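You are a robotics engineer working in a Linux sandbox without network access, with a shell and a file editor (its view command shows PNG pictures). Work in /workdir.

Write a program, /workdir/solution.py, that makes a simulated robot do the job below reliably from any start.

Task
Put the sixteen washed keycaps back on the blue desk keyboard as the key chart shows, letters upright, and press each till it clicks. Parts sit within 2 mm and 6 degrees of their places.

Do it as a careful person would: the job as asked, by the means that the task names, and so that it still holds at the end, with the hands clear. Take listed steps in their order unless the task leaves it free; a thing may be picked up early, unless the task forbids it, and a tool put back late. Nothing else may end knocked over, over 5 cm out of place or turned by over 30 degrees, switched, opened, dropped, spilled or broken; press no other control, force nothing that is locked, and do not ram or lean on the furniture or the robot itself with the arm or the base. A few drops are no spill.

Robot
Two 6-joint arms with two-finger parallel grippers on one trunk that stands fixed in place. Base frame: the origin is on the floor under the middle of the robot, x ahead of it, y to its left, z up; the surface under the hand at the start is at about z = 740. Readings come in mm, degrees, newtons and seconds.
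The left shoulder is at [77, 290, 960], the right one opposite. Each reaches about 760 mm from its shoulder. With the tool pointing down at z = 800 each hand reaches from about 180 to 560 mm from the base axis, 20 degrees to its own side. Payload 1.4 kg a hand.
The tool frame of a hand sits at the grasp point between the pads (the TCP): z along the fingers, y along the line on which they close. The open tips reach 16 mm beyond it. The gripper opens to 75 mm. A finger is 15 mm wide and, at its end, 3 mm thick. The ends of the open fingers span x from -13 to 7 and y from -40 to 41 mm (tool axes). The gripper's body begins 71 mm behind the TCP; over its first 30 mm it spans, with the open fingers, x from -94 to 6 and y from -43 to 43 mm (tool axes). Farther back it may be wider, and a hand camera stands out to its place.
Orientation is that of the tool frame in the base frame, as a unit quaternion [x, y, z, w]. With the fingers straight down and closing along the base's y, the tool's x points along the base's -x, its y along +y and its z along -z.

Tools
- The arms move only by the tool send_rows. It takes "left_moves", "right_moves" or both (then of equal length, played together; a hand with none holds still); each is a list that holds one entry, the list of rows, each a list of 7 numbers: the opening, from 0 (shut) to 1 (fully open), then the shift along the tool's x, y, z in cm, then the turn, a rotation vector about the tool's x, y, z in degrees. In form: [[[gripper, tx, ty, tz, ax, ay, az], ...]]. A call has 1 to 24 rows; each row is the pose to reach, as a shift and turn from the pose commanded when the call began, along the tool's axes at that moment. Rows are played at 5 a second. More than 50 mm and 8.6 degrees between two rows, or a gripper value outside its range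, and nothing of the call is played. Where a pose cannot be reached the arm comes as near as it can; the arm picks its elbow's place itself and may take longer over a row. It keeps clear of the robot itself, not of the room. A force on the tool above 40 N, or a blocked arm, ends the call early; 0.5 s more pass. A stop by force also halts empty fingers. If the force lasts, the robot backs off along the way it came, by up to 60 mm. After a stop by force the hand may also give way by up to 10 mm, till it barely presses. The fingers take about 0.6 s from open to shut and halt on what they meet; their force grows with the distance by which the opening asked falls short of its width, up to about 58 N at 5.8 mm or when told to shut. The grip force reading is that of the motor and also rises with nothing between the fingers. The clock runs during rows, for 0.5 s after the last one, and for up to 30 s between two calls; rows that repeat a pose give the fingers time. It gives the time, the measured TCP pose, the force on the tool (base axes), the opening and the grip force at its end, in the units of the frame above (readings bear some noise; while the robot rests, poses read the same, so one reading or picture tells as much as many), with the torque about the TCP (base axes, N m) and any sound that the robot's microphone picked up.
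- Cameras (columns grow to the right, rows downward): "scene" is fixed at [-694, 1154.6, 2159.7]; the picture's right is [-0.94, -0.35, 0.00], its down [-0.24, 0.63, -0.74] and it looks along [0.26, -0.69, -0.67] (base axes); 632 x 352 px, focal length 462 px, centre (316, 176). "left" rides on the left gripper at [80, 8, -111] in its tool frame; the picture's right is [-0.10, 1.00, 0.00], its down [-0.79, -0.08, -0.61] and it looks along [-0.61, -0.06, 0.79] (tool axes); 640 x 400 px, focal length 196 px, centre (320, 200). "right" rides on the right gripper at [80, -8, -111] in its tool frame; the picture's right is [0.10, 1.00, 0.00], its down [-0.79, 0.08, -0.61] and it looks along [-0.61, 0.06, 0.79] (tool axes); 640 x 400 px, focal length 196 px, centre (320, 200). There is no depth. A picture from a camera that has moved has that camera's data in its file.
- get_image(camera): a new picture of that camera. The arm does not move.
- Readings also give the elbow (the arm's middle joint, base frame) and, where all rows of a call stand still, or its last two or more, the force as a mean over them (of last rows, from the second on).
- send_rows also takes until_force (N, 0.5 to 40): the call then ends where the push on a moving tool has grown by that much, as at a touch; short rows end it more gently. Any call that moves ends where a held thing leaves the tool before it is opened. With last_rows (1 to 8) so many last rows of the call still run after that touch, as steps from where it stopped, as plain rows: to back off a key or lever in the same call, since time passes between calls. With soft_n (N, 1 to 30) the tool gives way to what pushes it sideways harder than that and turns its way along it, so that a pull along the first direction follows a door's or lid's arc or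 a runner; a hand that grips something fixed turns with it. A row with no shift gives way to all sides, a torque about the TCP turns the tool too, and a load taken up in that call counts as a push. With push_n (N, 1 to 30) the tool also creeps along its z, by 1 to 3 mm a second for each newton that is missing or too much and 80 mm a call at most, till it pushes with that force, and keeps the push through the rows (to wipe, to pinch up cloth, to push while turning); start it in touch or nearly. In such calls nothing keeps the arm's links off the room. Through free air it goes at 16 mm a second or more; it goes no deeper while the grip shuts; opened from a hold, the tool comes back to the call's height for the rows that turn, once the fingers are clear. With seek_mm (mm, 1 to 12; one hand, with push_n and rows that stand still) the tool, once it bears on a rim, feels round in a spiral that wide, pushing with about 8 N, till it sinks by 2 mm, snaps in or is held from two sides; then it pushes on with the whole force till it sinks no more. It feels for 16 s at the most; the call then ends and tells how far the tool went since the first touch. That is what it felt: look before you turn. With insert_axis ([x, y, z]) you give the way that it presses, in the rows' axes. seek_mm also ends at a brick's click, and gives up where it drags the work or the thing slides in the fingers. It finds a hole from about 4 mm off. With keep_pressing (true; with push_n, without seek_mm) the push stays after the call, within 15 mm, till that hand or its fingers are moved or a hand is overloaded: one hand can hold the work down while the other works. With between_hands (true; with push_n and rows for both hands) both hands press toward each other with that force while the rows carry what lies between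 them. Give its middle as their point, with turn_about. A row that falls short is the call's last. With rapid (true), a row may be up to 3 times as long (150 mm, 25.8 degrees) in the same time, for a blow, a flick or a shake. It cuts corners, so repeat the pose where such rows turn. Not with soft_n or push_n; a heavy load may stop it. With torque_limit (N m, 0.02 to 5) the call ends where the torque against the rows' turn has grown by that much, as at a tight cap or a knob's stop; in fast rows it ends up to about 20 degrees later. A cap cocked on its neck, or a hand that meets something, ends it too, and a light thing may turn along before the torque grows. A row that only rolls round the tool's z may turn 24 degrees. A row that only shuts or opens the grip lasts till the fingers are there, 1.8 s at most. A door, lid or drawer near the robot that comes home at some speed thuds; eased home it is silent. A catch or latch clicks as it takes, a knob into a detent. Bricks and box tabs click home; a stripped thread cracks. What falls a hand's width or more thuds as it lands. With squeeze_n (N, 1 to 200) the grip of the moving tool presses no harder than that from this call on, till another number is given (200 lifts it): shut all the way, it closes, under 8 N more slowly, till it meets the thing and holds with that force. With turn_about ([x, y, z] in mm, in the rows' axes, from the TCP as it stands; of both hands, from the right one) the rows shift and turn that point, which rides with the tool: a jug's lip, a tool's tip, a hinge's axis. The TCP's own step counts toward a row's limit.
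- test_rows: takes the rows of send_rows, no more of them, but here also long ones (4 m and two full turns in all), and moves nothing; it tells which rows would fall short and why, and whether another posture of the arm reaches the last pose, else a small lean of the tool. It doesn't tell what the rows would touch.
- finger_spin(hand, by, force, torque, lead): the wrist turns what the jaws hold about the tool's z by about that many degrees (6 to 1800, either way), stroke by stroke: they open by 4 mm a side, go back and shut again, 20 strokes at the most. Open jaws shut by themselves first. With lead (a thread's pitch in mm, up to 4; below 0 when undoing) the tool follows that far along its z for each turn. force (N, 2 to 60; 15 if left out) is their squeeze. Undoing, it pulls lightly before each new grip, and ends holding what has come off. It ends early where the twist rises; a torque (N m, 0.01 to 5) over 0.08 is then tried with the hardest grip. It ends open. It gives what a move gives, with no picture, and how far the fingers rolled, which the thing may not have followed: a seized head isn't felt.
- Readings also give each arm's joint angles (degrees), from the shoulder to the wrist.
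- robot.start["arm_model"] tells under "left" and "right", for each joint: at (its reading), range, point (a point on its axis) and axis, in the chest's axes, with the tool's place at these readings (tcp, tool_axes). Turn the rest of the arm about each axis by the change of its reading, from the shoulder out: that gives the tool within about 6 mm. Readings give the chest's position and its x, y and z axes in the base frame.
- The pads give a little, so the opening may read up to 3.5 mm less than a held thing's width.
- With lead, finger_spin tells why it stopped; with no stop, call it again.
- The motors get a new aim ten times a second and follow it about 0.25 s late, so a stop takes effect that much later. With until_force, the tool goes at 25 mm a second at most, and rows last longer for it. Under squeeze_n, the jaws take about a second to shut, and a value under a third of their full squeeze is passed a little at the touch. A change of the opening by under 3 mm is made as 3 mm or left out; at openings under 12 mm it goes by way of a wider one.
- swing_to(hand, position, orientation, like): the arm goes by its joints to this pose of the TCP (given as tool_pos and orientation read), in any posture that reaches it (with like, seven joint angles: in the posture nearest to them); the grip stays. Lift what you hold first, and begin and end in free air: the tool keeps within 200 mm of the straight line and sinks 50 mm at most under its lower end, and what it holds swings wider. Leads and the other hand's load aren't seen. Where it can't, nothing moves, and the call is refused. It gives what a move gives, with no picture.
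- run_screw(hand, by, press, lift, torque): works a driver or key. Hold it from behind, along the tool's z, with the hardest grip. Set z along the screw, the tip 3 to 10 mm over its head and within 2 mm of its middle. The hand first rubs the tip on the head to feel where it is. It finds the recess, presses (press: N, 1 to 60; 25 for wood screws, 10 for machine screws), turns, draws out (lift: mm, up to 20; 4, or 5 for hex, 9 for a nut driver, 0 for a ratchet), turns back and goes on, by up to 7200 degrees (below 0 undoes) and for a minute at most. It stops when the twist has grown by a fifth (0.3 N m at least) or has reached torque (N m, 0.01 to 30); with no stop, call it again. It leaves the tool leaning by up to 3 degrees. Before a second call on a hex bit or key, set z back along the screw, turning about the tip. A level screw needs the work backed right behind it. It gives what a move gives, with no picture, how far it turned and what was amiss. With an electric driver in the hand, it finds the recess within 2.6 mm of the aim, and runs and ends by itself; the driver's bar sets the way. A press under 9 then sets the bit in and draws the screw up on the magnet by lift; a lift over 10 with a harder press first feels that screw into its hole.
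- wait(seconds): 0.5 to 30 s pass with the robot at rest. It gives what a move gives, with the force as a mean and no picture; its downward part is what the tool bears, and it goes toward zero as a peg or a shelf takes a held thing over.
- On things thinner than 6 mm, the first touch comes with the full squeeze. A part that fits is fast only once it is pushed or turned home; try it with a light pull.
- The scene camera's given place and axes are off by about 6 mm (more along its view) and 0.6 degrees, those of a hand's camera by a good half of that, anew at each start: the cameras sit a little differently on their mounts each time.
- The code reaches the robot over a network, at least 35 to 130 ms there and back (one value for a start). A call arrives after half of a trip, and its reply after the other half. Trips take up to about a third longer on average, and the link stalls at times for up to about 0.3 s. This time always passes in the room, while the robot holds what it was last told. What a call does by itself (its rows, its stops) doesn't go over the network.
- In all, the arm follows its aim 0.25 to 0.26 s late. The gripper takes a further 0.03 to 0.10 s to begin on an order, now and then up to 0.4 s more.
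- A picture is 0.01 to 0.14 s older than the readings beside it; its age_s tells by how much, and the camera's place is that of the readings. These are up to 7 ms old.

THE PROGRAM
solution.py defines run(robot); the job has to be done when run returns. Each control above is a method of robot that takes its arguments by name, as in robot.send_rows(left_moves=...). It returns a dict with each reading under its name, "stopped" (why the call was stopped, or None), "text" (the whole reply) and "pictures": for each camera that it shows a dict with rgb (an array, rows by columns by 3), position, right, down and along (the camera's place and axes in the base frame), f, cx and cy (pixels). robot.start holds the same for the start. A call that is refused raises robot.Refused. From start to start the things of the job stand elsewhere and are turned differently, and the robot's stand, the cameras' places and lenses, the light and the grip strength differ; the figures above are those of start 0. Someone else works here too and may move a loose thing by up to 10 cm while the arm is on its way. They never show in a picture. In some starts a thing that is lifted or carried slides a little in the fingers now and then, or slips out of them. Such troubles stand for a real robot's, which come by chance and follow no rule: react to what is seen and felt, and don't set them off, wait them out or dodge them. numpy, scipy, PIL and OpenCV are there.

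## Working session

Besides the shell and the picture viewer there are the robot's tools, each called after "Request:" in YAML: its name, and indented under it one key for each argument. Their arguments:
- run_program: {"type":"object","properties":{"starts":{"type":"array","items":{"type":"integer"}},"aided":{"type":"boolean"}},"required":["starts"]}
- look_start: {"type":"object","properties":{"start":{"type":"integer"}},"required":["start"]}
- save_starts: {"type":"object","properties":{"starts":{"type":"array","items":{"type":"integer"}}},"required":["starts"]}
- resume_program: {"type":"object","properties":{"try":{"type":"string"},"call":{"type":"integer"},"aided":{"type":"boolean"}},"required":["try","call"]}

Start 0 reads:
time: 0.0
left_tool_pos: [304.7, 134.9, 1010.2]
left_orientation: [0.003, 1.0, -0.009, 0.003]
left_contact_force: [-0.4, -0.3, 0.0]
left_torque: [0.01, 0.01, 0.01]
left_opening: 74.9
left_grip_force: 0.1
left_joint angles: [29.4, 13.0, 0.0, 83.2, 83.1, 89.2, 29.1]
left_elbow: [128.9, 261.0, 1217.1]
right_tool_pos: [277.8, -443.6, 1002.4]
right_orientation: [0.003, 1.0, -0.005, 0.001]
right_contact_force: [-0.4, 0.5, -0.6]
right_torque: [0.02, 0.02, 0.0]
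right_opening: 74.9
right_grip_force: 0.0
right_joint angles: [-28.5, 5.6, 0.0, 93.6, 80.5, 90.4, -28.2]
right_elbow: [100.1, -321.8, 1223.1]
chest position: [-0.1, 0.1, 959.9]
chest axes: [[1.0, -0.0004, 0.0], [0.0004, 1.0, 0.0], [0.0, 0.0, 1.0]]
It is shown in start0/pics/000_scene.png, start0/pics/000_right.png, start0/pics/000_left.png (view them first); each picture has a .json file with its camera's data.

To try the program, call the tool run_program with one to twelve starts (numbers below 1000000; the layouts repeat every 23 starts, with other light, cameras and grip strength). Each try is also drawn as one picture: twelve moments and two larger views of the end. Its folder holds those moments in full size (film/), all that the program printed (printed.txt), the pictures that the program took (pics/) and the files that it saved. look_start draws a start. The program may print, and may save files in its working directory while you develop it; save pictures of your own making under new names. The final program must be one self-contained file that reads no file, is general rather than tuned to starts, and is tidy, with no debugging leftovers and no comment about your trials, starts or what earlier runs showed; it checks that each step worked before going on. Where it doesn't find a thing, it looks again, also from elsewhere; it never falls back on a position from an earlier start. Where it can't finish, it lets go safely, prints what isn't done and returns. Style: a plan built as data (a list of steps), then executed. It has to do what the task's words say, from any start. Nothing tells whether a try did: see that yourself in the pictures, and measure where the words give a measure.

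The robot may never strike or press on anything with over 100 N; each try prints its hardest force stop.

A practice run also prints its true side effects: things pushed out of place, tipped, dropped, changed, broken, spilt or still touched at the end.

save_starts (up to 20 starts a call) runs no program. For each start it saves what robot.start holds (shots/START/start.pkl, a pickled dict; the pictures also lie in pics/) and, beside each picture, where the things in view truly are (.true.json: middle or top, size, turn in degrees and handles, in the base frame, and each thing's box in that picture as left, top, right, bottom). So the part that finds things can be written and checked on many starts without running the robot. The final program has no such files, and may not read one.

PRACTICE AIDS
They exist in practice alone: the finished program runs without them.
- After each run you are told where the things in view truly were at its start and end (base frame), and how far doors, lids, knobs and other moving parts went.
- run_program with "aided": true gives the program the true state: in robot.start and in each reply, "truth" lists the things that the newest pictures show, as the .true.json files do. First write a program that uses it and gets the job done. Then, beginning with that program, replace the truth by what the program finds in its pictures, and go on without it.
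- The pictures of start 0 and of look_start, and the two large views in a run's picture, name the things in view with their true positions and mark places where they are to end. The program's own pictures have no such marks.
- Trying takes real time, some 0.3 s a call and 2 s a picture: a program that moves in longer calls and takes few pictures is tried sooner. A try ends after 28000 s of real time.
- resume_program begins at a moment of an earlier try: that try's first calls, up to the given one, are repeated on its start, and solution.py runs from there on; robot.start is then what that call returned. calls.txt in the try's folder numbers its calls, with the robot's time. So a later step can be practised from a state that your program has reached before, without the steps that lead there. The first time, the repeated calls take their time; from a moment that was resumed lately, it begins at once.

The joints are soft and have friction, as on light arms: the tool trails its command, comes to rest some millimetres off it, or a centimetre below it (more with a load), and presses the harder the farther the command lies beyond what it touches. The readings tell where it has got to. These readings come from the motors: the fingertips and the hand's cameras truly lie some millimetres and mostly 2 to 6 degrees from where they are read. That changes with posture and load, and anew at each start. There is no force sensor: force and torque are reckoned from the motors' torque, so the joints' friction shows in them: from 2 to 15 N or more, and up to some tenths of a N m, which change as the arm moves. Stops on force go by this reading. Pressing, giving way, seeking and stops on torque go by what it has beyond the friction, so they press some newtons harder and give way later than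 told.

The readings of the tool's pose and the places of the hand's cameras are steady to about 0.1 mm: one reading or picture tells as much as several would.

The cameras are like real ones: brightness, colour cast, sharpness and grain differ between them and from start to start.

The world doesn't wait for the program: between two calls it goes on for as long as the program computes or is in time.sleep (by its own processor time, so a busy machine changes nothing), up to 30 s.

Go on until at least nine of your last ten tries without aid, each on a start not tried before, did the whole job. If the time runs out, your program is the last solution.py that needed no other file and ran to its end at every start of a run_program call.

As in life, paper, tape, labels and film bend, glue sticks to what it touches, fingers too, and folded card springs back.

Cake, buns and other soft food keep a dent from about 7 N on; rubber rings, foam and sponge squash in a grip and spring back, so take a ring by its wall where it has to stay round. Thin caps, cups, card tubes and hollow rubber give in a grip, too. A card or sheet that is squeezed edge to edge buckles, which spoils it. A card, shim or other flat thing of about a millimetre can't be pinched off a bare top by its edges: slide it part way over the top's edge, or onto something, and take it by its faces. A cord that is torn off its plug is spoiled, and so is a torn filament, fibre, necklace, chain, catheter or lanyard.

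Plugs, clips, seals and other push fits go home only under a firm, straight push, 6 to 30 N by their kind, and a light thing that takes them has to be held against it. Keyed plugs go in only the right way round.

```bash
cd /workdir; ls -laR . | head -50; cat start0/pics/*.json; nproc; free -g; python3 -c "import cv2, scipy, numpy; print(cv2.__version__, scipy.__version__, numpy.__version__)"; pip list 2>/dev/null
```

```text
.:
total 16
drwxr-xr-x  4 agent agent 4096 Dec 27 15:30 .
drwxr-xr-x 22 root  root  4096 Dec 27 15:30 ..
drwxr-xr-x  2 agent agent 4096 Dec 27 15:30 pics
drwxr-xr-x  3 agent agent 4096 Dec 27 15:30 start0

./pics:
total 8
drwxr-xr-x 2 agent agent 4096 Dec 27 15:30 .
drwxr-xr-x 4 agent agent 4096 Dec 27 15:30 ..

./start0:
total 12
drwxr-xr-x 3 agent agent 4096 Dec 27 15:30 .
drwxr-xr-x 4 agent agent 4096 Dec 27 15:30 ..
drwxr-xr-x 2 agent agent 4096 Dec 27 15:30 pics

./start0/pics:
total 1088
drwxr-xr-x 2 agent agent   4096 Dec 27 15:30 .
drwxr-xr-x 3 agent agent   4096 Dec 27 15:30 ..
-rw-r--r-- 1 agent agent    197 Jan  1  1970 000_left.json
-rw-r--r-- 1 agent agent 365090 Jan  1  1970 000_left.png
-rw-r--r-- 1 agent agent    196 Jan  1  1970 000_right.json
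-rw-r--r-- 1 agent agent 346986 Jan  1  1970 000_right.png
-rw-r--r-- 1 agent agent    198 Jan  1  1970 000_scene.json
-rw-r--r-- 1 agent agent 376558 Jan  1  1970 000_scene.png
{"position": [223.6, 145.4, 1119.8], "right": [0.1034, 0.9945, -0.0179], "down": [0.7829, -0.0703, 0.6181], "along": [0.6134, -0.078, -0.7859], "f": 196.5, "cx": 320.0, "cy": 200.0, "age_s": 0.027}{"position": [197.2, -449.5, 1113.5], "right": [-0.092, 0.9957, -0.0104], "down": [0.786, 0.0791, 0.6132], "along": [0.6114, 0.0482, -0.7899], "f": 196.5, "cx": 320.0, "cy": 200.0, "age_s": 0.047}{"position": [-694.0, 1154.6, 2159.7], "right": [-0.935, -0.3546, 0.0], "down": [-0.2382, 0.6281, -0.7408], "along": [0.2627, -0.6926, -0.6718], "f": 462.4, "cx": 316.0, "cy": 176.0, "age_s": 0.024}2
               total        used        free      shared  buff/cache   available
Mem:               3           0           3           0           0           3
Swap:              0           0           0
4.12.0 1.16.1 2.3.5
```

View /workdir/start0/pics/000_scene.png

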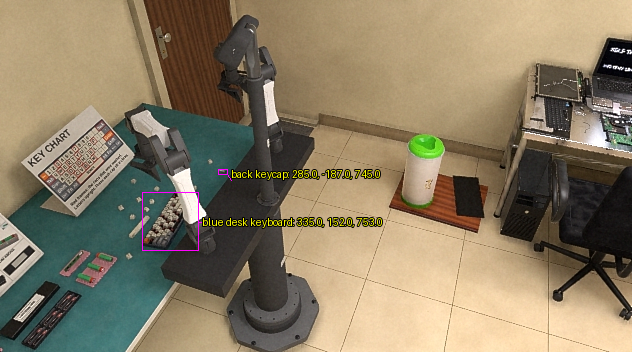

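View /workdir/start0/pics/000_right.png

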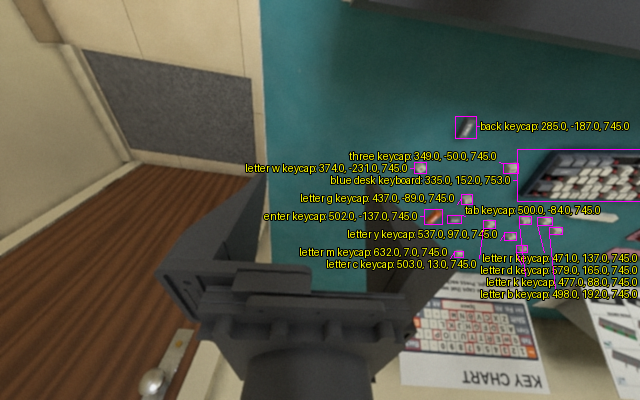

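View /workdir/start0/pics/000_left.png

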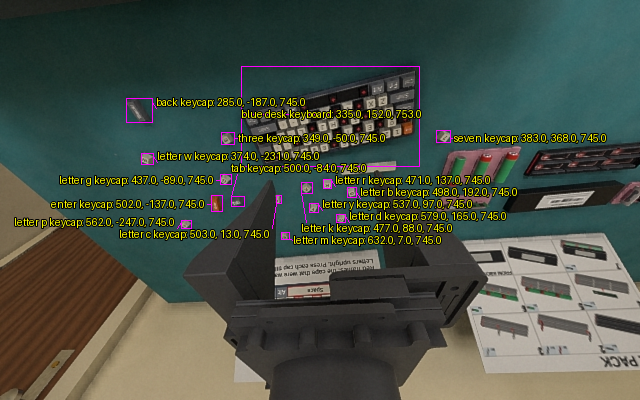

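Request:
save_starts:
  starts: [0,1,2,3,4,5,6,7,8,9,10,11,12,13,14,15,16,17,18,19]

```text
shots/0: start.pkl, pics/000_scene.true.json, pics/000_right.true.json, pics/000_left.true.json
shots/1: start.pkl, pics/000_scene.true.json, pics/000_right.true.json, pics/000_left.true.json
shots/2: start.pkl, pics/000_scene.true.json, pics/000_right.true.json, pics/000_left.true.json
shots/3: start.pkl, pics/000_scene.true.json, pics/000_right.true.json, pics/000_left.true.json
shots/4: start.pkl, pics/000_scene.true.json, pics/000_right.true.json, pics/000_left.true.json
shots/5: start.pkl, pics/000_scene.true.json, pics/000_right.true.json, pics/000_left.true.json
shots/6: start.pkl, pics/000_scene.true.json, pics/000_right.true.json, pics/000_left.true.json
shots/7: start.pkl, pics/000_scene.true.json, pics/000_right.true.json, pics/000_left.true.json
shots/8: start.pkl, pics/000_scene.true.json, pics/000_right.true.json, pics/000_left.true.json
shots/9: start.pkl, pics/000_scene.true.json, pics/000_right.true.json, pics/000_left.true.json
shots/10: start.pkl, pics/000_scene.true.json, pics/000_right.true.json, pics/000_left.true.json
shots/11: start.pkl, pics/000_scene.true.json, pics/000_right.true.json, pics/000_left.true.json
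shots/12: start.pkl, pics/000_scene.true.json, pics/000_right.true.json, pics/000_left.true.json
shots/13: start.pkl, pics/000_scene.true.json, pics/000_right.true.json, pics/000_left.true.json
shots/14: start.pkl, pics/000_scene.true.json, pics/000_right.true.json, pics/000_left.true.json
shots/15: start.pkl, pics/000_scene.true.json, pics/000_right.true.json, pics/000_left.true.json
shots/16: start.pkl, pics/000_scene.true.json, pics/000_right.true.json, pics/000_left.true.json
shots/17: start.pkl, pics/000_scene.true.json, pics/000_right.true.json, pics/000_left.true.json
shots/18: start.pkl, pics/000_scene.true.json, pics/000_right.true.json, pics/000_left.true.json
shots/19: start.pkl, pics/000_scene.true.json, pics/000_right.true.json, pics/000_left.true.json
```

Request:
look_start:
  start: 1

```text
time: 0.0
left_tool_pos: [302.0, 141.3, 962.7]
left_orientation: [0.001, 1.0, -0.008, 0.001]
left_contact_force: [-0.9, -0.1, 0.4]
left_torque: [-0.01, -0.01, 0.0]
left_opening: 75.0
left_grip_force: 0.0
left_joint angles: [28.6, 11.6, 0.0, 95.7, 72.1, 89.3, 28.5]
left_elbow: [123.9, 265.0, 1219.1]
right_tool_pos: [263.1, -69.4, 1016.9]
right_orientation: [-0.002, 1.0, 0.009, 0.0]
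right_contact_force: [-0.9, 0.6, -0.6]
right_torque: [-0.02, 0.0, 0.03]
right_opening: 75.0
right_grip_force: 0.0
right_joint angles: [42.7, 14.5, 0.0, 79.8, 85.0, 89.3, 42.5]
right_elbow: [123.0, -241.9, 1216.0]
chest position: [0.0, -0.2, 960.0]
chest axes: [[1.0, 0.0, 0.0], [0.0, 1.0, 0.0], [0.0, 0.0, 1.0]]
pictures: runs/002_start1/pics/000_scene.png, runs/002_start1/pics/000_right.png, runs/002_start1/pics/000_left.png
```

```bash
cd /workdir; ls -R shots/0; cat shots/0/pics/000_left.true.json; echo; python3 -c "
import pickle
d=pickle.load(open('shots/0/start.pkl','rb'))
for k,v in d.items():
    if k=='pictures':
        for c,p in v.items(): print(c,{a:(b if a!='rgb' else b.shape) for a,b in p.items()})
    else: print(k,':',v)
"
```

```text
shots/0:
pics
start.pkl

shots/0/pics:
000_left.json
000_left.png
000_left.true.json
000_right.json
000_right.png
000_right.true.json
000_scene.json
000_scene.png
000_scene.true.json
{"time_s": 0.0, "things": [{"name": "blue desk keyboard", "centre": [335.0, 152.0, 753.0], "size": [298.0, 108.0, 26.0], "yaw": -82.0, "tilt": 0, "foot_top_z": [740.0, 766.0], "box": [241, 66, 419, 166]}, {"name": "three keycap", "centre": [349.0, -50.0, 745.0], "size": [18.0, 18.0, 11.0], "yaw": 21.0, "tilt": 0, "foot_top_z": [740.0, 751.0], "box": [221, 132, 234, 144]}, {"name": "seven keycap", "centre": [383.0, 368.0, 745.0], "size": [18.0, 18.0, 11.0], "yaw": -117.0, "tilt": 0, "foot_top_z": [740.0, 751.0], "box": [436, 130, 450, 142]}, {"name": "back keycap", "centre": [285.0, -187.0, 745.0], "size": [37.0, 18.0, 11.0], "yaw": -177.0, "tilt": 0, "foot_top_z": [740.0, 751.0], "box": [126, 98, 152, 122]}, {"name": "tab keycap", "centre": [500.0, -84.0, 745.0], "size": [28.0, 18.0, 11.0], "yaw": 105.0, "tilt": 0, "foot_top_z": [740.0, 751.0],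 "box": [231, 196, 244, 206]}, {"name": "letter w keycap", "centre": [374.0, -231.0, 745.0], "size": [18.0, 18.0, 11.0], "yaw": -125.0, "tilt": 0, "foot_top_z": [740.0, 751.0], "box": [141, 153, 153, 164]}, {"name": "letter r keycap", "centre": [471.0, 137.0, 745.0], "size": [18.0, 18.0, 11.0], "yaw": -90.0, "tilt": 0, "foot_top_z": [740.0, 751.0], "box": [323, 179, 331, 188]}, {"name": "letter y keycap", "centre": [537.0, 97.0, 745.0], "size": [18.0, 18.0, 11.0], "yaw": -118.0, "tilt": 0, "foot_top_z": [740.0, 751.0], "box": [309, 203, 318, 212]}, {"name": "letter p keycap", "centre": [562.0, -247.0, 745.0], "size": [18.0, 18.0, 11.0], "yaw": -61.0, "tilt": 0, "foot_top_z": [740.0, 751.0], "box": [181, 220, 191, 228]}, {"name": "letter d keycap", "centre": [579.0, 165.0, 745.0], "size": [18.0, 18.0, 11.0], "yaw": -118.0, "tilt": 0, "foot_top_z": [740.0, 751.0], "box": [336, 214, 345, 222]}, {"name": "letter g keycap", "centre": [437.0, -89.0, 745.0], "size": [18.0, 18.0, 11.0], "yaw": -143.0, "tilt": 0, "foot_top_z": [740.0, 751.0], "box": [220, 174, 231, 184]}, {"name": "letter k keycap", "centre": [477.0, 88.0, 745.0], "size": [18.0, 18.0, 11.0], "yaw": -147.0, "tilt": 0, "foot_top_z": [740.0, 751.0], "box": [301, 182, 312, 193]}, {"name": "enter keycap", "centre": [502.0, -137.0, 745.0], "size": [42.0, 18.0, 11.0], "yaw": 167.0, "tilt": 0, "foot_top_z": [740.0, 751.0], "box": [211, 195, 222, 211]}, {"name": "letter c keycap", "centre": [503.0, 13.0, 745.0], "size": [18.0, 18.0, 11.0], "yaw": 1.0, "tilt": 0, "foot_top_z": [740.0, 751.0], "box": [276, 195, 281, 203]}, {"name": "letter b keycap", "centre": [498.0, 192.0, 745.0], "size": [18.0, 18.0, 11.0], "yaw": 15.0, "tilt": 0, "foot_top_z": [740.0, 751.0], "box": [347, 187, 356, 197]}, {"name": "letter m keycap", "centre":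 [632.0, 7.0, 745.0], "size": [18.0, 18.0, 11.0], "yaw": -170.0, "tilt": 0, "foot_top_z": [740.0, 751.0], "box": [281, 232, 289, 239]}]}
stopped : None
text : time: 0.0
left_tool_pos: [304.7, 134.9, 1010.2]
left_orientation: [0.003, 1.0, -0.009, 0.003]
left_contact_force: [-0.4, -0.3, 0.0]
left_torque: [0.01, 0.01, 0.01]
left_opening: 74.9
left_grip_force: 0.1
left_joint angles: [29.4, 13.0, 0.0, 83.2, 83.1, 89.2, 29.1]
left_elbow: [128.9, 261.0, 1217.1]
right_tool_pos: [277.8, -443.6, 1002.4]
right_orientation: [0.003, 1.0, -0.005, 0.001]
right_contact_force: [-0.4, 0.5, -0.6]
right_torque: [0.02, 0.02, 0.0]
right_opening: 74.9
right_grip_force: 0.0
right_joint angles: [-28.5, 5.6, 0.0, 93.6, 80.5, 90.4, -28.2]
right_elbow: [100.1, -321.8, 1223.1]
chest position: [-0.1, 0.1, 959.9]
chest axes: [[1.0, -0.0004, 0.0], [0.0004, 1.0, 0.0], [0.0, 0.0, 1.0]]
time : 0.0
left_tool_pos : [304.7, 134.9, 1010.2]
left_orientation : [0.003, 1.0, -0.009, 0.003]
left_contact_force : [-0.4, -0.3, 0.0]
left_torque : [0.01, 0.01, 0.01]
left_opening : 74.9
left_grip_force : 0.1
left_joint angles : [29.4, 13.0, 0.0, 83.2, 83.1, 89.2, 29.1]
left_elbow : [128.9, 261.0, 1217.1]
right_tool_pos : [277.8, -443.6, 1002.4]
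right_orientation : [0.003, 1.0, -0.005, 0.001]
right_contact_force : [-0.4, 0.5, -0.6]
right_torque : [0.02, 0.02, 0.0]
right_opening : 74.9
right_grip_force : 0.0
right_joint angles : [-28.5, 5.6, 0.0, 93.6, 80.5, 90.4, -28.2]
right_elbow : [100.1, -321.8, 1223.1]
chest position : [-0.1, 0.1, 959.9]
chest axes : [[1.0, -0.0004, 0.0], [0.0004, 1.0, 0.0], [0.0, 0.0, 1.0]]
scene {'position': array([-694. , 1154.6, 2159.7]), 'right': array([-0.935 , -0.3546,  0.    ]), 'down': array([-0.2382,  0.6281, -0.7408]), 'along': array([ 0.2627, -0.6926, -0.6718]), 'f': 462.4, 'cx': 316.0, 'cy': 176.0, 'age_s': 0.024, 'rgb': (352, 632, 3)}
right {'position': array([ 197.2, -449.5, 1113.5]), 'right': array([-0.092 ,  0.9957, -0.0104]), 'down': array([0.786 , 0.0791, 0.6132]), 'along': array([ 0.6114,  0.0482, -0.7899]), 'f': 196.5, 'cx': 320.0, 'cy': 200.0, 'age_s': 0.047, 'rgb': (400, 640, 3)}
left {'position': array([ 223.6,  145.4, 1119.8]), 'right': array([ 0.1034,  0.9945, -0.0179]), 'down': array([ 0.7829, -0.0703,  0.6181]), 'along': array([ 0.6134, -0.078 , -0.7859]), 'f': 196.5, 'cx': 320.0, 'cy': 200.0, 'age_s': 0.027, 'rgb': (400, 640, 3)}
arm_model : {'left': {'at': [29.4, 12.97, 0.0, 83.21, 83.05, 89.25, 29.14], 'range': [[-148.0, 173.0], [-88.0, 118.0], [0.0, 0.0], [2.0, 175.0], [-88.0, 88.0], [2.0, 178.0], [-118.0, 118.0]], 'point': [[60.0, 300.0, -40.9], [77.4, 290.2, 0.0], [77.4, 290.2, 0.0], [129.0, 261.1, 257.3], [346.9, 138.3, 290.6], [382.1, 118.5, 217.1], [347.9, 137.2, 181.3]], 'axis': [[0.0, 0.0, -1.0], [0.491, 0.8712, 0.0], [0.0, 0.0, 0.0], [0.491, 0.8712, 0.0], [0.491, 0.8712, 0.0], [0.8711, -0.4909, 0.0135], [-0.0053, 0.0181, 0.9998]], 'slides': [False, False, False, False, False, False, False], 'tcp': [304.6, 135.0, 50.1], 'tool_axes': [[-1.0, 0.0047, -0.0054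], [0.0048, 0.9998, -0.018], [0.0053, -0.0181, -0.9998]]}, 'right': {'at': [-28.5, 5.61, 0.0, 93.58, 80.45, 90.45, -28.25], 'range': [[-148.0, 173.0], [-88.0, 118.0], [0.0, 0.0], [2.0, 175.0], [-88.0, 88.0], [2.0, 178.0], [-118.0, 118.0]], 'point': [[60.0, -300.0, -40.9], [77.6, -309.5, 0.0], [77.6, -309.5, 0.0], [100.2, -321.8, 262.7], [321.2, -441.8, 282.8], [356.3, -460.9, 209.1], [321.7, -442.4, 173.5]], 'axis': [[0.0, 0.0, 1.0], [0.4772, 0.8788, 0.0], [0.0, 0.0, 0.0], [0.4772, 0.8788, 0.0], [0.4772, 0.8788, 0.0], [-0.8788, 0.4771, -0.0062], [0.0018, -0.0098, -1.0]], 'slides': [False, False, False, False, False, False, False], 'tcp': [277.9, -443.5, 42.5], 'tool_axes': [[-1.0, 0.0044, -0.0018], [0.0044, 0.9999, -0.0098], [0.0018, -0.0098, -1.0]]}}
```

Request:
save_starts:
  starts: [20,21,22,23,24,25]

```text
shots/20: start.pkl, pics/000_scene.true.json, pics/000_right.true.json, pics/000_left.true.json
shots/21: start.pkl, pics/000_scene.true.json, pics/000_right.true.json, pics/000_left.true.json
shots/22: start.pkl, pics/000_scene.true.json, pics/000_right.true.json, pics/000_left.true.json
shots/23: start.pkl, pics/000_scene.true.json, pics/000_right.true.json, pics/000_left.true.json
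shots/24: start.pkl, pics/000_scene.true.json, pics/000_right.true.json, pics/000_left.true.json
shots/25: start.pkl, pics/000_scene.true.json, pics/000_right.true.json, pics/000_left.true.json
```

View /workdir/runs/002_start1/pics/000_left.png

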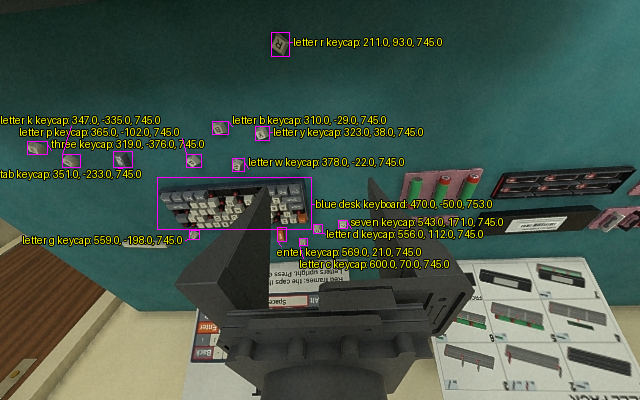

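```bash
cd /workdir; cat > /tmp/tab.py <<'E'
import json,pickle,numpy as np
import matplotlib
E
python3 -c "import matplotlib; print(matplotlib.__version__)"; python3 - <<'E'
import json,pickle,numpy as np
for s in range(26):
    th={}
    for c in ['scene','left','right']:
        for t in json.load(open(f'/workdir/shots/{s}/pics/000_{c}.true.json'))['things']:
            th[t['name']]=t
    d=pickle.load(open(f'/workdir/shots/{s}/start.pkl','rb'))
    print(s,len(th),d['left_tool_pos'],d['right_tool_pos'],d['chest position'],[round(d['pictures'][c]['f']) for c in ['scene','left','right']])
    print('   ', '; '.join(f"{n.replace(' keycap','').replace('letter ','')} {t['centre'][0]:.0f},{t['centre'][1]:.0f},{t['centre'][2]:.0f} y{t['yaw']:.0f} t{t['tilt']}" for n,t in th.items()))
E
```

```text
0 16 [304.7, 134.9, 1010.2] [277.8, -443.6, 1002.4] [-0.1, 0.1, 959.9] [462, 196, 196]
    blue desk keyboard 335,152,753 y-82 t0; three 349,-50,745 y21 t0; seven 383,368,745 y-117 t0; back 285,-187,745 y-177 t0; tab 500,-84,745 y105 t0; w 374,-231,745 y-125 t0; r 471,137,745 y-90 t0; y 537,97,745 y-118 t0; p 562,-247,745 y-61 t0; d 579,165,745 y-118 t0; g 437,-89,745 y-143 t0; k 477,88,745 y-147 t0; enter 502,-137,745 y167 t0; c 503,13,745 y1 t0; b 498,192,745 y15 t0; m 632,7,745 y-170 t0
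1 16 [302.0, 141.3, 962.7] [263.1, -69.4, 1016.9] [0.0, -0.2, 960.0] [392, 196, 196]
    blue desk keyboard 470,-50,753 y-89 t0; three 319,-376,745 y-123 t0; seven 543,171,745 y-4 t0; back 597,-107,745 y137 t0; tab 351,-233,745 y-17 t0; w 378,-22,745 y153 t0; r 211,93,745 y-128 t0; y 323,38,745 y-76 t0; p 365,-102,745 y26 t0; d 556,112,745 y106 t0; g 559,-198,745 y-47 t0; k 347,-335,745 y-53 t0; enter 569,21,745 y175 t0; c 600,70,745 y-90 t0; b 310,-29,745 y-83 t0; m 507,248,745 y117 t0
2 16 [248.6, 110.4, 1025.3] [342.2, -196.0, 963.4] [-0.1, 0.2, 960.0] [379, 196, 196]
    blue desk keyboard 410,-110,753 y94 t0; three 201,-88,745 y113 t0; seven 579,68,745 y126 t0; back 383,-403,745 y6 t0; tab 567,142,745 y66 t0; w 573,-350,745 y137 t0; r 236,10,745 y83 t0; y 373,161,745 y-143 t0; p 580,-221,745 y39 t0; d 259,158,745 y99 t0; g 625,-145,745 y15 t0; k 628,-68,745 y-105 t0; enter 336,97,745 y-7 t0; c 569,21,745 y81 t0; b 405,-351,745 y173 t0; m 518,194,745 y-177 t0
3 16 [292.5, 159.0, 1013.0] [315.4, -127.0, 966.6] [0.1, 0.1, 960.1] [255, 196, 196]
    blue desk keyboard 417,1,753 y-90 t0; three 217,-55,745 y-117 t0; seven 585,22,745 y131 t0; back 582,-154,745 y110 t0; tab 217,17,745 y179 t0; w 336,-309,745 y26 t0; r 301,18,745 y87 t0; y 234,60,745 y-81 t0; p 407,-339,745 y-21 t0; d 295,77,745 y153 t0; g 448,-239,745 y78 t0; k 579,-90,745 y-53 t0; enter 309,-140,745 y173 t0; c 234,233,745 y-130 t0; b 516,158,745 y131 t0; m 637,200,745 y-65 t0
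4 16 [272.6, 192.5, 1023.2] [298.0, -398.9, 959.8] [-0.0, -0.0, 960.0] [394, 196, 196]
    blue desk keyboard 289,2,753 y38 t0; three 301,-249,745 y63 t0; seven 595,0,745 y105 t0; back 386,-188,745 y16 t0; tab 437,-388,745 y55 t0; w 513,-220,745 y-95 t0; r 576,351,745 y115 t0; y 514,237,745 y151 t0; p 252,-166,745 y-77 t0; d 490,304,745 y-115 t0; k 246,-204,745 y-63 t0; enter 495,137,745 y-103 t0; c 528,46,745 y-103 t0; b 443,-309,745 y-151 t0; m 442,256,745 y94 t0; space bar 504,-45,745 y-135 t0
5 16 [313.0, 243.4, 1007.9] [298.6, -402.8, 960.2] [0.0, 0.1, 960.1] [381, 196, 196]
    blue desk keyboard 472,100,753 y-90 t0; three 367,-40,745 y-137 t0; seven 302,229,745 y-77 t0; back 273,45,745 y131 t0; tab 622,37,745 y-158 t0; w 549,18,745 y-95 t0; r 572,223,745 y-122 t0; y 456,301,745 y69 t0; p 566,-43,745 y-10 t0; d 377,81,745 y-116 t0; g 399,-102,745 y-130 t0; enter 279,110,745 y142 t0; c 672,88,745 y100 t0; b 469,-105,745 y-131 t0; m 342,126,745 y22 t0; space bar 580,349,745 y149 t0
6 16 [302.6, 146.0, 962.2] [315.3, -115.8, 962.7] [0.0, -0.1, 960.2] [484, 196, 196]
    blue desk keyboard 464,42,753 y-94 t0; three 441,-322,745 y115 t0; seven 227,196,745 y-39 t0; back 560,-324,745 y107 t0; tab 556,-93,745 y-78 t0; w 565,-200,745 y-147 t0; r 667,158,745 y-78 t0; y 629,324,745 y159 t0; p 565,-145,745 y76 t0; d 256,79,745 y100 t0; g 457,-182,745 y17 t0; k 503,-326,745 y58 t0; enter 356,67,745 y114 t0; c 589,170,745 y52 t0; b 340,-18,745 y-49 t0; m 564,101,745 y144 t0
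7 16 [295.1, 263.4, 999.1] [265.7, -58.9, 962.6] [-0.0, 0.2, 960.2] [397, 196, 196]
    blue desk keyboard 416,27,753 y-91 t0; three 273,-252,745 y-71 t0; seven 507,49,745 y-119 t0; back 392,-319,745 y-92 t0; tab 264,-182,745 y124 t0; w 581,-112,745 y-38 t0; r 544,252,745 y160 t0; y 495,240,745 y114 t0; p 308,-158,745 y-175 t0; d 595,236,745 y-61 t0; g 268,67,745 y-105 t0; k 460,-152,745 y137 t0; enter 417,294,745 y106 t0; c 519,141,745 y124 t0; b 415,-183,745 y-3 t0; m 329,316,745 y-64 t0
8 16 [286.3, 174.6, 1007.9] [269.6, -52.3, 962.1] [-0.0, -0.0, 959.9] [382, 196, 196]
    blue desk keyboard 480,46,753 y-91 t0; three 577,75,745 y-160 t0; seven 477,278,745 y-124 t0; back 293,-148,745 y-97 t0; tab 623,-58,745 y148 t0; w 357,37,745 y22 t0; r 520,352,745 y-149 t0; y 657,56,745 y123 t0; p 520,-198,745 y-116 t0; d 629,4,745 y-34 t0; g 317,-50,745 y-147 t0; k 460,-320,745 y102 t0; enter 656,193,745 y-17 t0; c 693,113,745 y-122 t0; b 318,-98,745 y-103 t0; m 297,225,745 y59 t0
9 16 [265.2, 62.5, 963.4] [349.5, -240.6, 962.1] [-0.0, -0.0, 960.1] [396, 196, 196]
    blue desk keyboard 428,-19,753 y-90 t0; three 320,-181,745 y-167 t0; seven 338,-84,745 y75 t0; back 497,-370,745 y158 t0; tab 606,-275,745 y15 t0; w 400,-349,745 y13 t0; r 575,35,745 y157 t0; y 606,172,745 y-141 t0; p 308,-40,745 y161 t0; d 270,-41,745 y80 t0; g 277,-234,745 y14 t0; k 436,-226,745 y-161 t0; enter 490,194,745 y-159 t0; c 566,205,745 y106 t0; b 555,-197,745 y-149 t0; m 301,-119,745 y-166 t0
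10 16 [309.9, 108.2, 964.0] [327.6, -223.2, 983.6] [-0.1, -0.1, 960.0] [391, 196, 196]
    blue desk keyboard 513,-263,753 y-6 t0; three 490,71,745 y-82 t0; seven 289,35,745 y-180 t0; back 318,-267,745 y-23 t0; tab 481,131,745 y-149 t0; w 654,22,745 y51 t0; r 416,146,745 y-87 t0; y 445,44,745 y162 t0; p 443,-79,745 y-122 t0; d 344,279,745 y-22 t0; g 536,-24,745 y57 t0; k 283,-87,745 y24 t0; enter 550,-128,745 y109 t0; c 398,256,745 y-17 t0; b 361,10,745 y154 t0; m 420,-23,745 y-66 t0
11 16 [305.3, 139.1, 963.0] [310.1, -127.1, 995.4] [-0.0, -0.1, 960.2] [398, 196, 196]
    blue desk keyboard 383,46,753 y-3 t0; three 480,-247,745 y-170 t0; seven 611,-21,745 y42 t0; back 535,-251,745 y-50 t0; tab 332,-319,745 y-78 t0; w 343,-77,745 y40 t0; r 422,233,745 y5 t0; y 621,-177,745 y-74 t0; p 564,-102,745 y21 t0; d 531,-46,745 y70 t0; g 436,-403,745 y130 t0; k 517,-203,745 y-77 t0; enter 461,163,745 y-126 t0; c 393,155,745 y12 t0; b 287,-117,745 y94 t0; m 485,-106,745 y160 t0
12 16 [306.5, 129.0, 962.7] [315.9, -110.7, 986.2] [0.0, -0.0, 960.1] [388, 196, 196]
    blue desk keyboard 422,-50,753 y-90 t0; three 306,-244,745 y-151 t0; seven 263,127,745 y122 t0; back 559,-205,745 y-68 t0; tab 389,-249,745 y-69 t0; w 341,-346,745 y-136 t0; r 272,176,745 y-128 t0; y 305,122,745 y162 t0; p 270,-78,745 y166 t0; d 480,227,745 y145 t0; g 432,-257,745 y55 t0; k 476,-263,745 y146 t0; enter 517,-77,745 y168 t0; c 314,-50,745 y133 t0; b 245,-30,745 y-3 t0; m 611,128,745 y-29 t0
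13 16 [326.3, 222.9, 963.2] [297.8, -403.0, 962.9] [-0.0, 0.0, 959.9] [474, 196, 196]
    blue desk keyboard 356,92,753 y-91 t0; three 552,159,745 y-51 t0; seven 454,318,745 y121 t0; back 259,-204,745 y130 t0; tab 433,-168,745 y-63 t0; w 476,-100,745 y86 t0; r 592,396,745 y-49 t0; y 605,353,745 y-111 t0; p 649,106,745 y-47 t0; d 504,143,745 y99 t0; g 538,72,745 y46 t0; k 615,21,745 y-116 t0; enter 502,272,745 y-175 t0; c 436,-106,745 y139 t0; b 452,-36,745 y34 t0; m 456,67,745 y121 t0
14 16 [277.6, 281.8, 1024.7] [311.1, -360.2, 959.4] [0.0, -0.1, 960.1] [393, 196, 196]
    blue desk keyboard 423,103,753 y-88 t0; three 632,-157,745 y72 t0; seven 306,37,745 y-34 t0; back 549,-71,745 y87 t0; tab 218,6,745 y-109 t0; w 593,163,745 y-49 t0; r 480,381,745 y4 t0; y 523,333,745 y34 t0; p 353,-180,745 y52 t0; d 572,204,745 y163 t0; g 409,-189,745 y-151 t0; k 556,-1,745 y-169 t0; enter 246,370,745 y-112 t0; c 427,293,745 y113 t0; b 304,149,745 y65 t0; m 303,353,745 y105 t0
15 16 [314.8, 240.5, 1006.6] [298.6, -398.0, 960.0] [0.2, 0.0, 960.2] [410, 196, 196]
    blue desk keyboard 424,30,753 y-91 t0; three 411,-251,745 y78 t0; seven 585,268,745 y-36 t0; back 538,143,745 y131 t0; tab 536,263,745 y-95 t0; w 313,71,745 y-115 t0; r 210,97,745 y-6 t0; y 450,244,745 y-79 t0; p 479,-177,745 y-165 t0; d 622,140,745 y142 t0; g 625,-152,745 y6 t0; k 307,-101,745 y4 t0; enter 308,254,745 y-161 t0; c 336,12,745 y-23 t0; b 535,-271,745 y-29 t0; m 282,145,745 y-136 t0
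16 16 [348.7, 186.4, 962.7] [294.5, -147.5, 986.8] [-0.0, -0.1, 960.0] [465, 196, 196]
    blue desk keyboard 522,-115,753 y-89 t0; three 415,-284,745 y-28 t0; seven 676,-12,745 y-49 t0; back 429,20,745 y-31 t0; tab 391,-131,745 y-160 t0; w 632,-44,745 y-122 t0; r 670,-63,745 y-88 t0; y 272,-31,745 y-54 t0; p 454,-405,745 y-20 t0; d 419,-58,745 y-140 t0; g 294,-292,745 y13 t0; k 618,-301,745 y-28 t0; enter 545,194,745 y-6 t0; c 295,37,745 y67 t0; b 651,-340,745 y64 t0; m 454,122,745 y85 t0
17 16 [299.6, 146.2, 987.1] [315.4, -104.2, 962.1] [-0.0, -0.0, 959.9] [395, 196, 196]
    blue desk keyboard 419,31,753 y-89 t0; three 594,-262,745 y-77 t0; seven 542,50,745 y-84 t0; back 201,-45,745 y-163 t0; tab 413,255,745 y69 t0; w 558,-69,745 y121 t0; r 319,42,745 y25 t0; y 279,333,745 y141 t0; p 267,18,745 y138 t0; d 564,101,745 y-90 t0; g 536,5,745 y-156 t0; k 424,-152,745 y-114 t0; enter 521,-156,745 y-99 t0; c 204,108,745 y12 t0; b 505,-88,745 y-45 t0; m 560,157,745 y147 t0
18 16 [349.7, 324.9, 962.5] [307.6, -370.4, 960.0] [0.0, 0.1, 960.0] [364, 196, 196]
    blue desk keyboard 388,78,753 y-90 t0; three 409,-196,745 y127 t0; seven 555,-83,745 y175 t0; back 613,53,745 y85 t0; tab 251,-273,745 y-72 t0; w 482,-4,745 y-165 t0; r 406,321,745 y129 t0; y 535,-34,745 y-94 t0; p 300,-175,745 y-129 t0; d 596,267,745 y19 t0; g 428,-288,745 y-155 t0; k 279,167,745 y-114 t0; enter 230,153,745 y-4 t0; c 619,172,745 y-132 t0; b 259,-3,745 y-113 t0; m 280,279,745 y-158 t0
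19 16 [298.9, 347.7, 962.1] [308.8, -371.5, 959.5] [-0.0, -0.2, 959.9] [379, 196, 196]
    blue desk keyboard 436,99,753 y-89 t0; three 332,-37,745 y-176 t0; seven 491,284,745 y-61 t0; back 350,157,745 y-72 t0; tab 540,167,745 y-111 t0; w 541,-30,745 y152 t0; r 369,355,745 y53 t0; y 307,158,745 y3 t0; p 568,-209,745 y35 t0; d 528,33,745 y100 t0; g 273,53,745 y-178 t0; k 335,-132,745 y141 t0; enter 317,257,745 y-167 t0; c 389,279,745 y-115 t0; b 593,31,745 y54 t0; m 264,137,745 y79 t0
20 16 [252.6, 101.4, 1009.8] [258.0, -85.4, 1013.6] [0.1, -0.0, 960.2] [256, 196, 196]
    blue desk keyboard 440,-24,753 y-92 t0; three 434,-210,745 y-63 t0; seven 267,93,745 y14 t0; back 546,-145,745 y-139 t0; tab 548,31,745 y130 t0; w 317,-240,745 y2 t0; r 209,115,745 y12 t0; y 205,37,745 y-94 t0; p 271,-105,745 y176 t0; d 523,251,745 y-11 t0; g 344,-173,745 y-58 t0; k 342,-12,745 y138 t0; enter 579,-69,745 y-33 t0; c 569,-21,745 y126 t0; m 524,-23,745 y-12 t0; space bar 618,219,745 y-89 t0
21 16 [299.0, 398.8, 961.5] [306.9, -247.6, 1007.7] [-0.0, 0.1, 960.0] [419, 196, 196]
    blue desk keyboard 304,34,753 y-103 t0; three 416,-197,745 y142 t0; seven 476,117,745 y-103 t0; back 353,-396,745 y-150 t0; w 547,-302,745 y116 t0; r 376,-185,745 y36 t0; y 633,-93,745 y112 t0; p 249,-361,745 y-77 t0; d 567,-121,745 y176 t0; g 437,-341,745 y99 t0; k 586,-170,745 y147 t0; enter 344,-235,745 y-5 t0; c 516,-8,745 y2 t0; b 447,-260,745 y-13 t0; m 497,51,745 y64 t0; space bar 479,-87,745 y-53 t0
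22 16 [300.6, 145.5, 962.2] [259.5, -81.6, 1006.1] [-0.1, 0.1, 960.0] [386, 196, 196]
    blue desk keyboard 430,8,753 y-90 t0; three 303,25,745 y30 t0; seven 543,267,745 y-124 t0; back 314,-207,745 y-119 t0; tab 614,85,745 y-24 t0; w 402,-268,745 y174 t0; r 416,221,745 y-94 t0; y 526,-4,745 y48 t0; p 187,-206,745 y-171 t0; d 365,239,745 y-26 t0; g 473,-250,745 y-178 t0; k 573,-149,745 y-6 t0; enter 609,-45,745 y-101 t0; c 624,-106,745 y-26 t0; b 330,-24,745 y-122 t0; m 497,222,745 y134 t0
23 16 [290.9, 163.7, 1000.3] [316.4, -105.5, 963.7] [-0.1, -0.2, 960.0] [382, 196, 196]
    blue desk keyboard 335,152,753 y-82 t0; three 349,-50,745 y21 t0; seven 383,368,745 y-117 t0; back 285,-187,745 y-177 t0; tab 500,-84,745 y105 t0; w 374,-231,745 y-125 t0; r 471,137,745 y-90 t0; y 537,97,745 y-118 t0; p 562,-247,745 y-61 t0; d 579,165,745 y-118 t0; g 437,-89,745 y-143 t0; k 477,88,745 y-147 t0; enter 502,-137,745 y167 t0; c 503,13,745 y1 t0; b 498,192,745 y15 t0; m 632,7,745 y-170 t0
24 16 [248.7, 110.0, 1021.1] [271.3, -445.9, 959.1] [0.0, -0.1, 959.8] [394, 196, 196]
    blue desk keyboard 470,-50,753 y-89 t0; three 319,-376,745 y-123 t0; seven 543,171,745 y-4 t0; back 597,-107,745 y137 t0; tab 351,-233,745 y-17 t0; w 378,-22,745 y153 t0; r 211,93,745 y-128 t0; y 323,38,745 y-76 t0; p 365,-102,745 y26 t0; d 556,112,745 y106 t0; k 347,-335,745 y-53 t0; enter 569,21,745 y175 t0; c 600,70,745 y-90 t0; b 310,-29,745 y-83 t0; m 507,248,745 y117 t0; space bar 587,-343,745 y-95 t0
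25 16 [262.9, 66.5, 988.1] [361.1, -225.5, 963.4] [0.1, 0.1, 960.1] [413, 196, 196]
    blue desk keyboard 410,-110,753 y94 t0; three 201,-88,745 y113 t0; seven 579,68,745 y126 t0; back 383,-403,745 y6 t0; tab 567,142,745 y66 t0; w 573,-350,745 y137 t0; r 236,10,745 y83 t0; y 373,161,745 y-143 t0; p 580,-221,745 y39 t0; d 259,158,745 y99 t0; g 625,-145,745 y15 t0; k 628,-68,745 y-105 t0; enter 336,97,745 y-7 t0; c 569,21,745 y81 t0; b 405,-351,745 y173 t0; m 518,194,745 y-177 t0Traceback (most recent call last):
  File "<string>", line 1, in <module>
    import matplotlib; print(matplotlib.__version__)
    ^^^^^^^^^^^^^^^^^
ModuleNotFoundError: No module named 'matplotlib'
```

```bash
cd /workdir; mkdir -p v; python3 - <<'E'
import cv2,pickle,numpy as np
def L(s,c): return pickle.load(open(f'shots/{s}/start.pkl','rb'))['pictures'][c]['rgb'][:,:,::-1]
rows=[np.hstack([L(s,'left')[::-1,::-1],L(s,'right')[::-1,::-1]]) for s in (2,4,10)]
cv2.imwrite('v/a.png',np.vstack(rows))
for s in range(26): print(s,L(s,'scene').shape)
ims=[cv2.resize(L(s,'scene'),(640,360)) for s in (1,2,3,4,6,10,11,16,20)]
cv2.imwrite('v/b.png',np.vstack([np.hstack(ims[i:i+3]) for i in (0,3,6)]))
E
```

```text
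0 (352, 632, 3)
1 (352, 632, 3)
2 (352, 632, 3)
3 (352, 632, 3)
4 (352, 632, 3)
5 (352, 632, 3)
6 (352, 632, 3)
7 (352, 632, 3)
8 (352, 632, 3)
9 (352, 632, 3)
10 (352, 632, 3)
11 (352, 632, 3)
12 (352, 632, 3)
13 (352, 632, 3)
14 (352, 632, 3)
15 (352, 632, 3)
16 (352, 632, 3)
17 (352, 632, 3)
18 (352, 632, 3)
19 (352, 632, 3)
20 (352, 632, 3)
21 (352, 632, 3)
22 (352, 632, 3)
23 (352, 632, 3)
24 (352, 632, 3)
25 (352, 632, 3)
```

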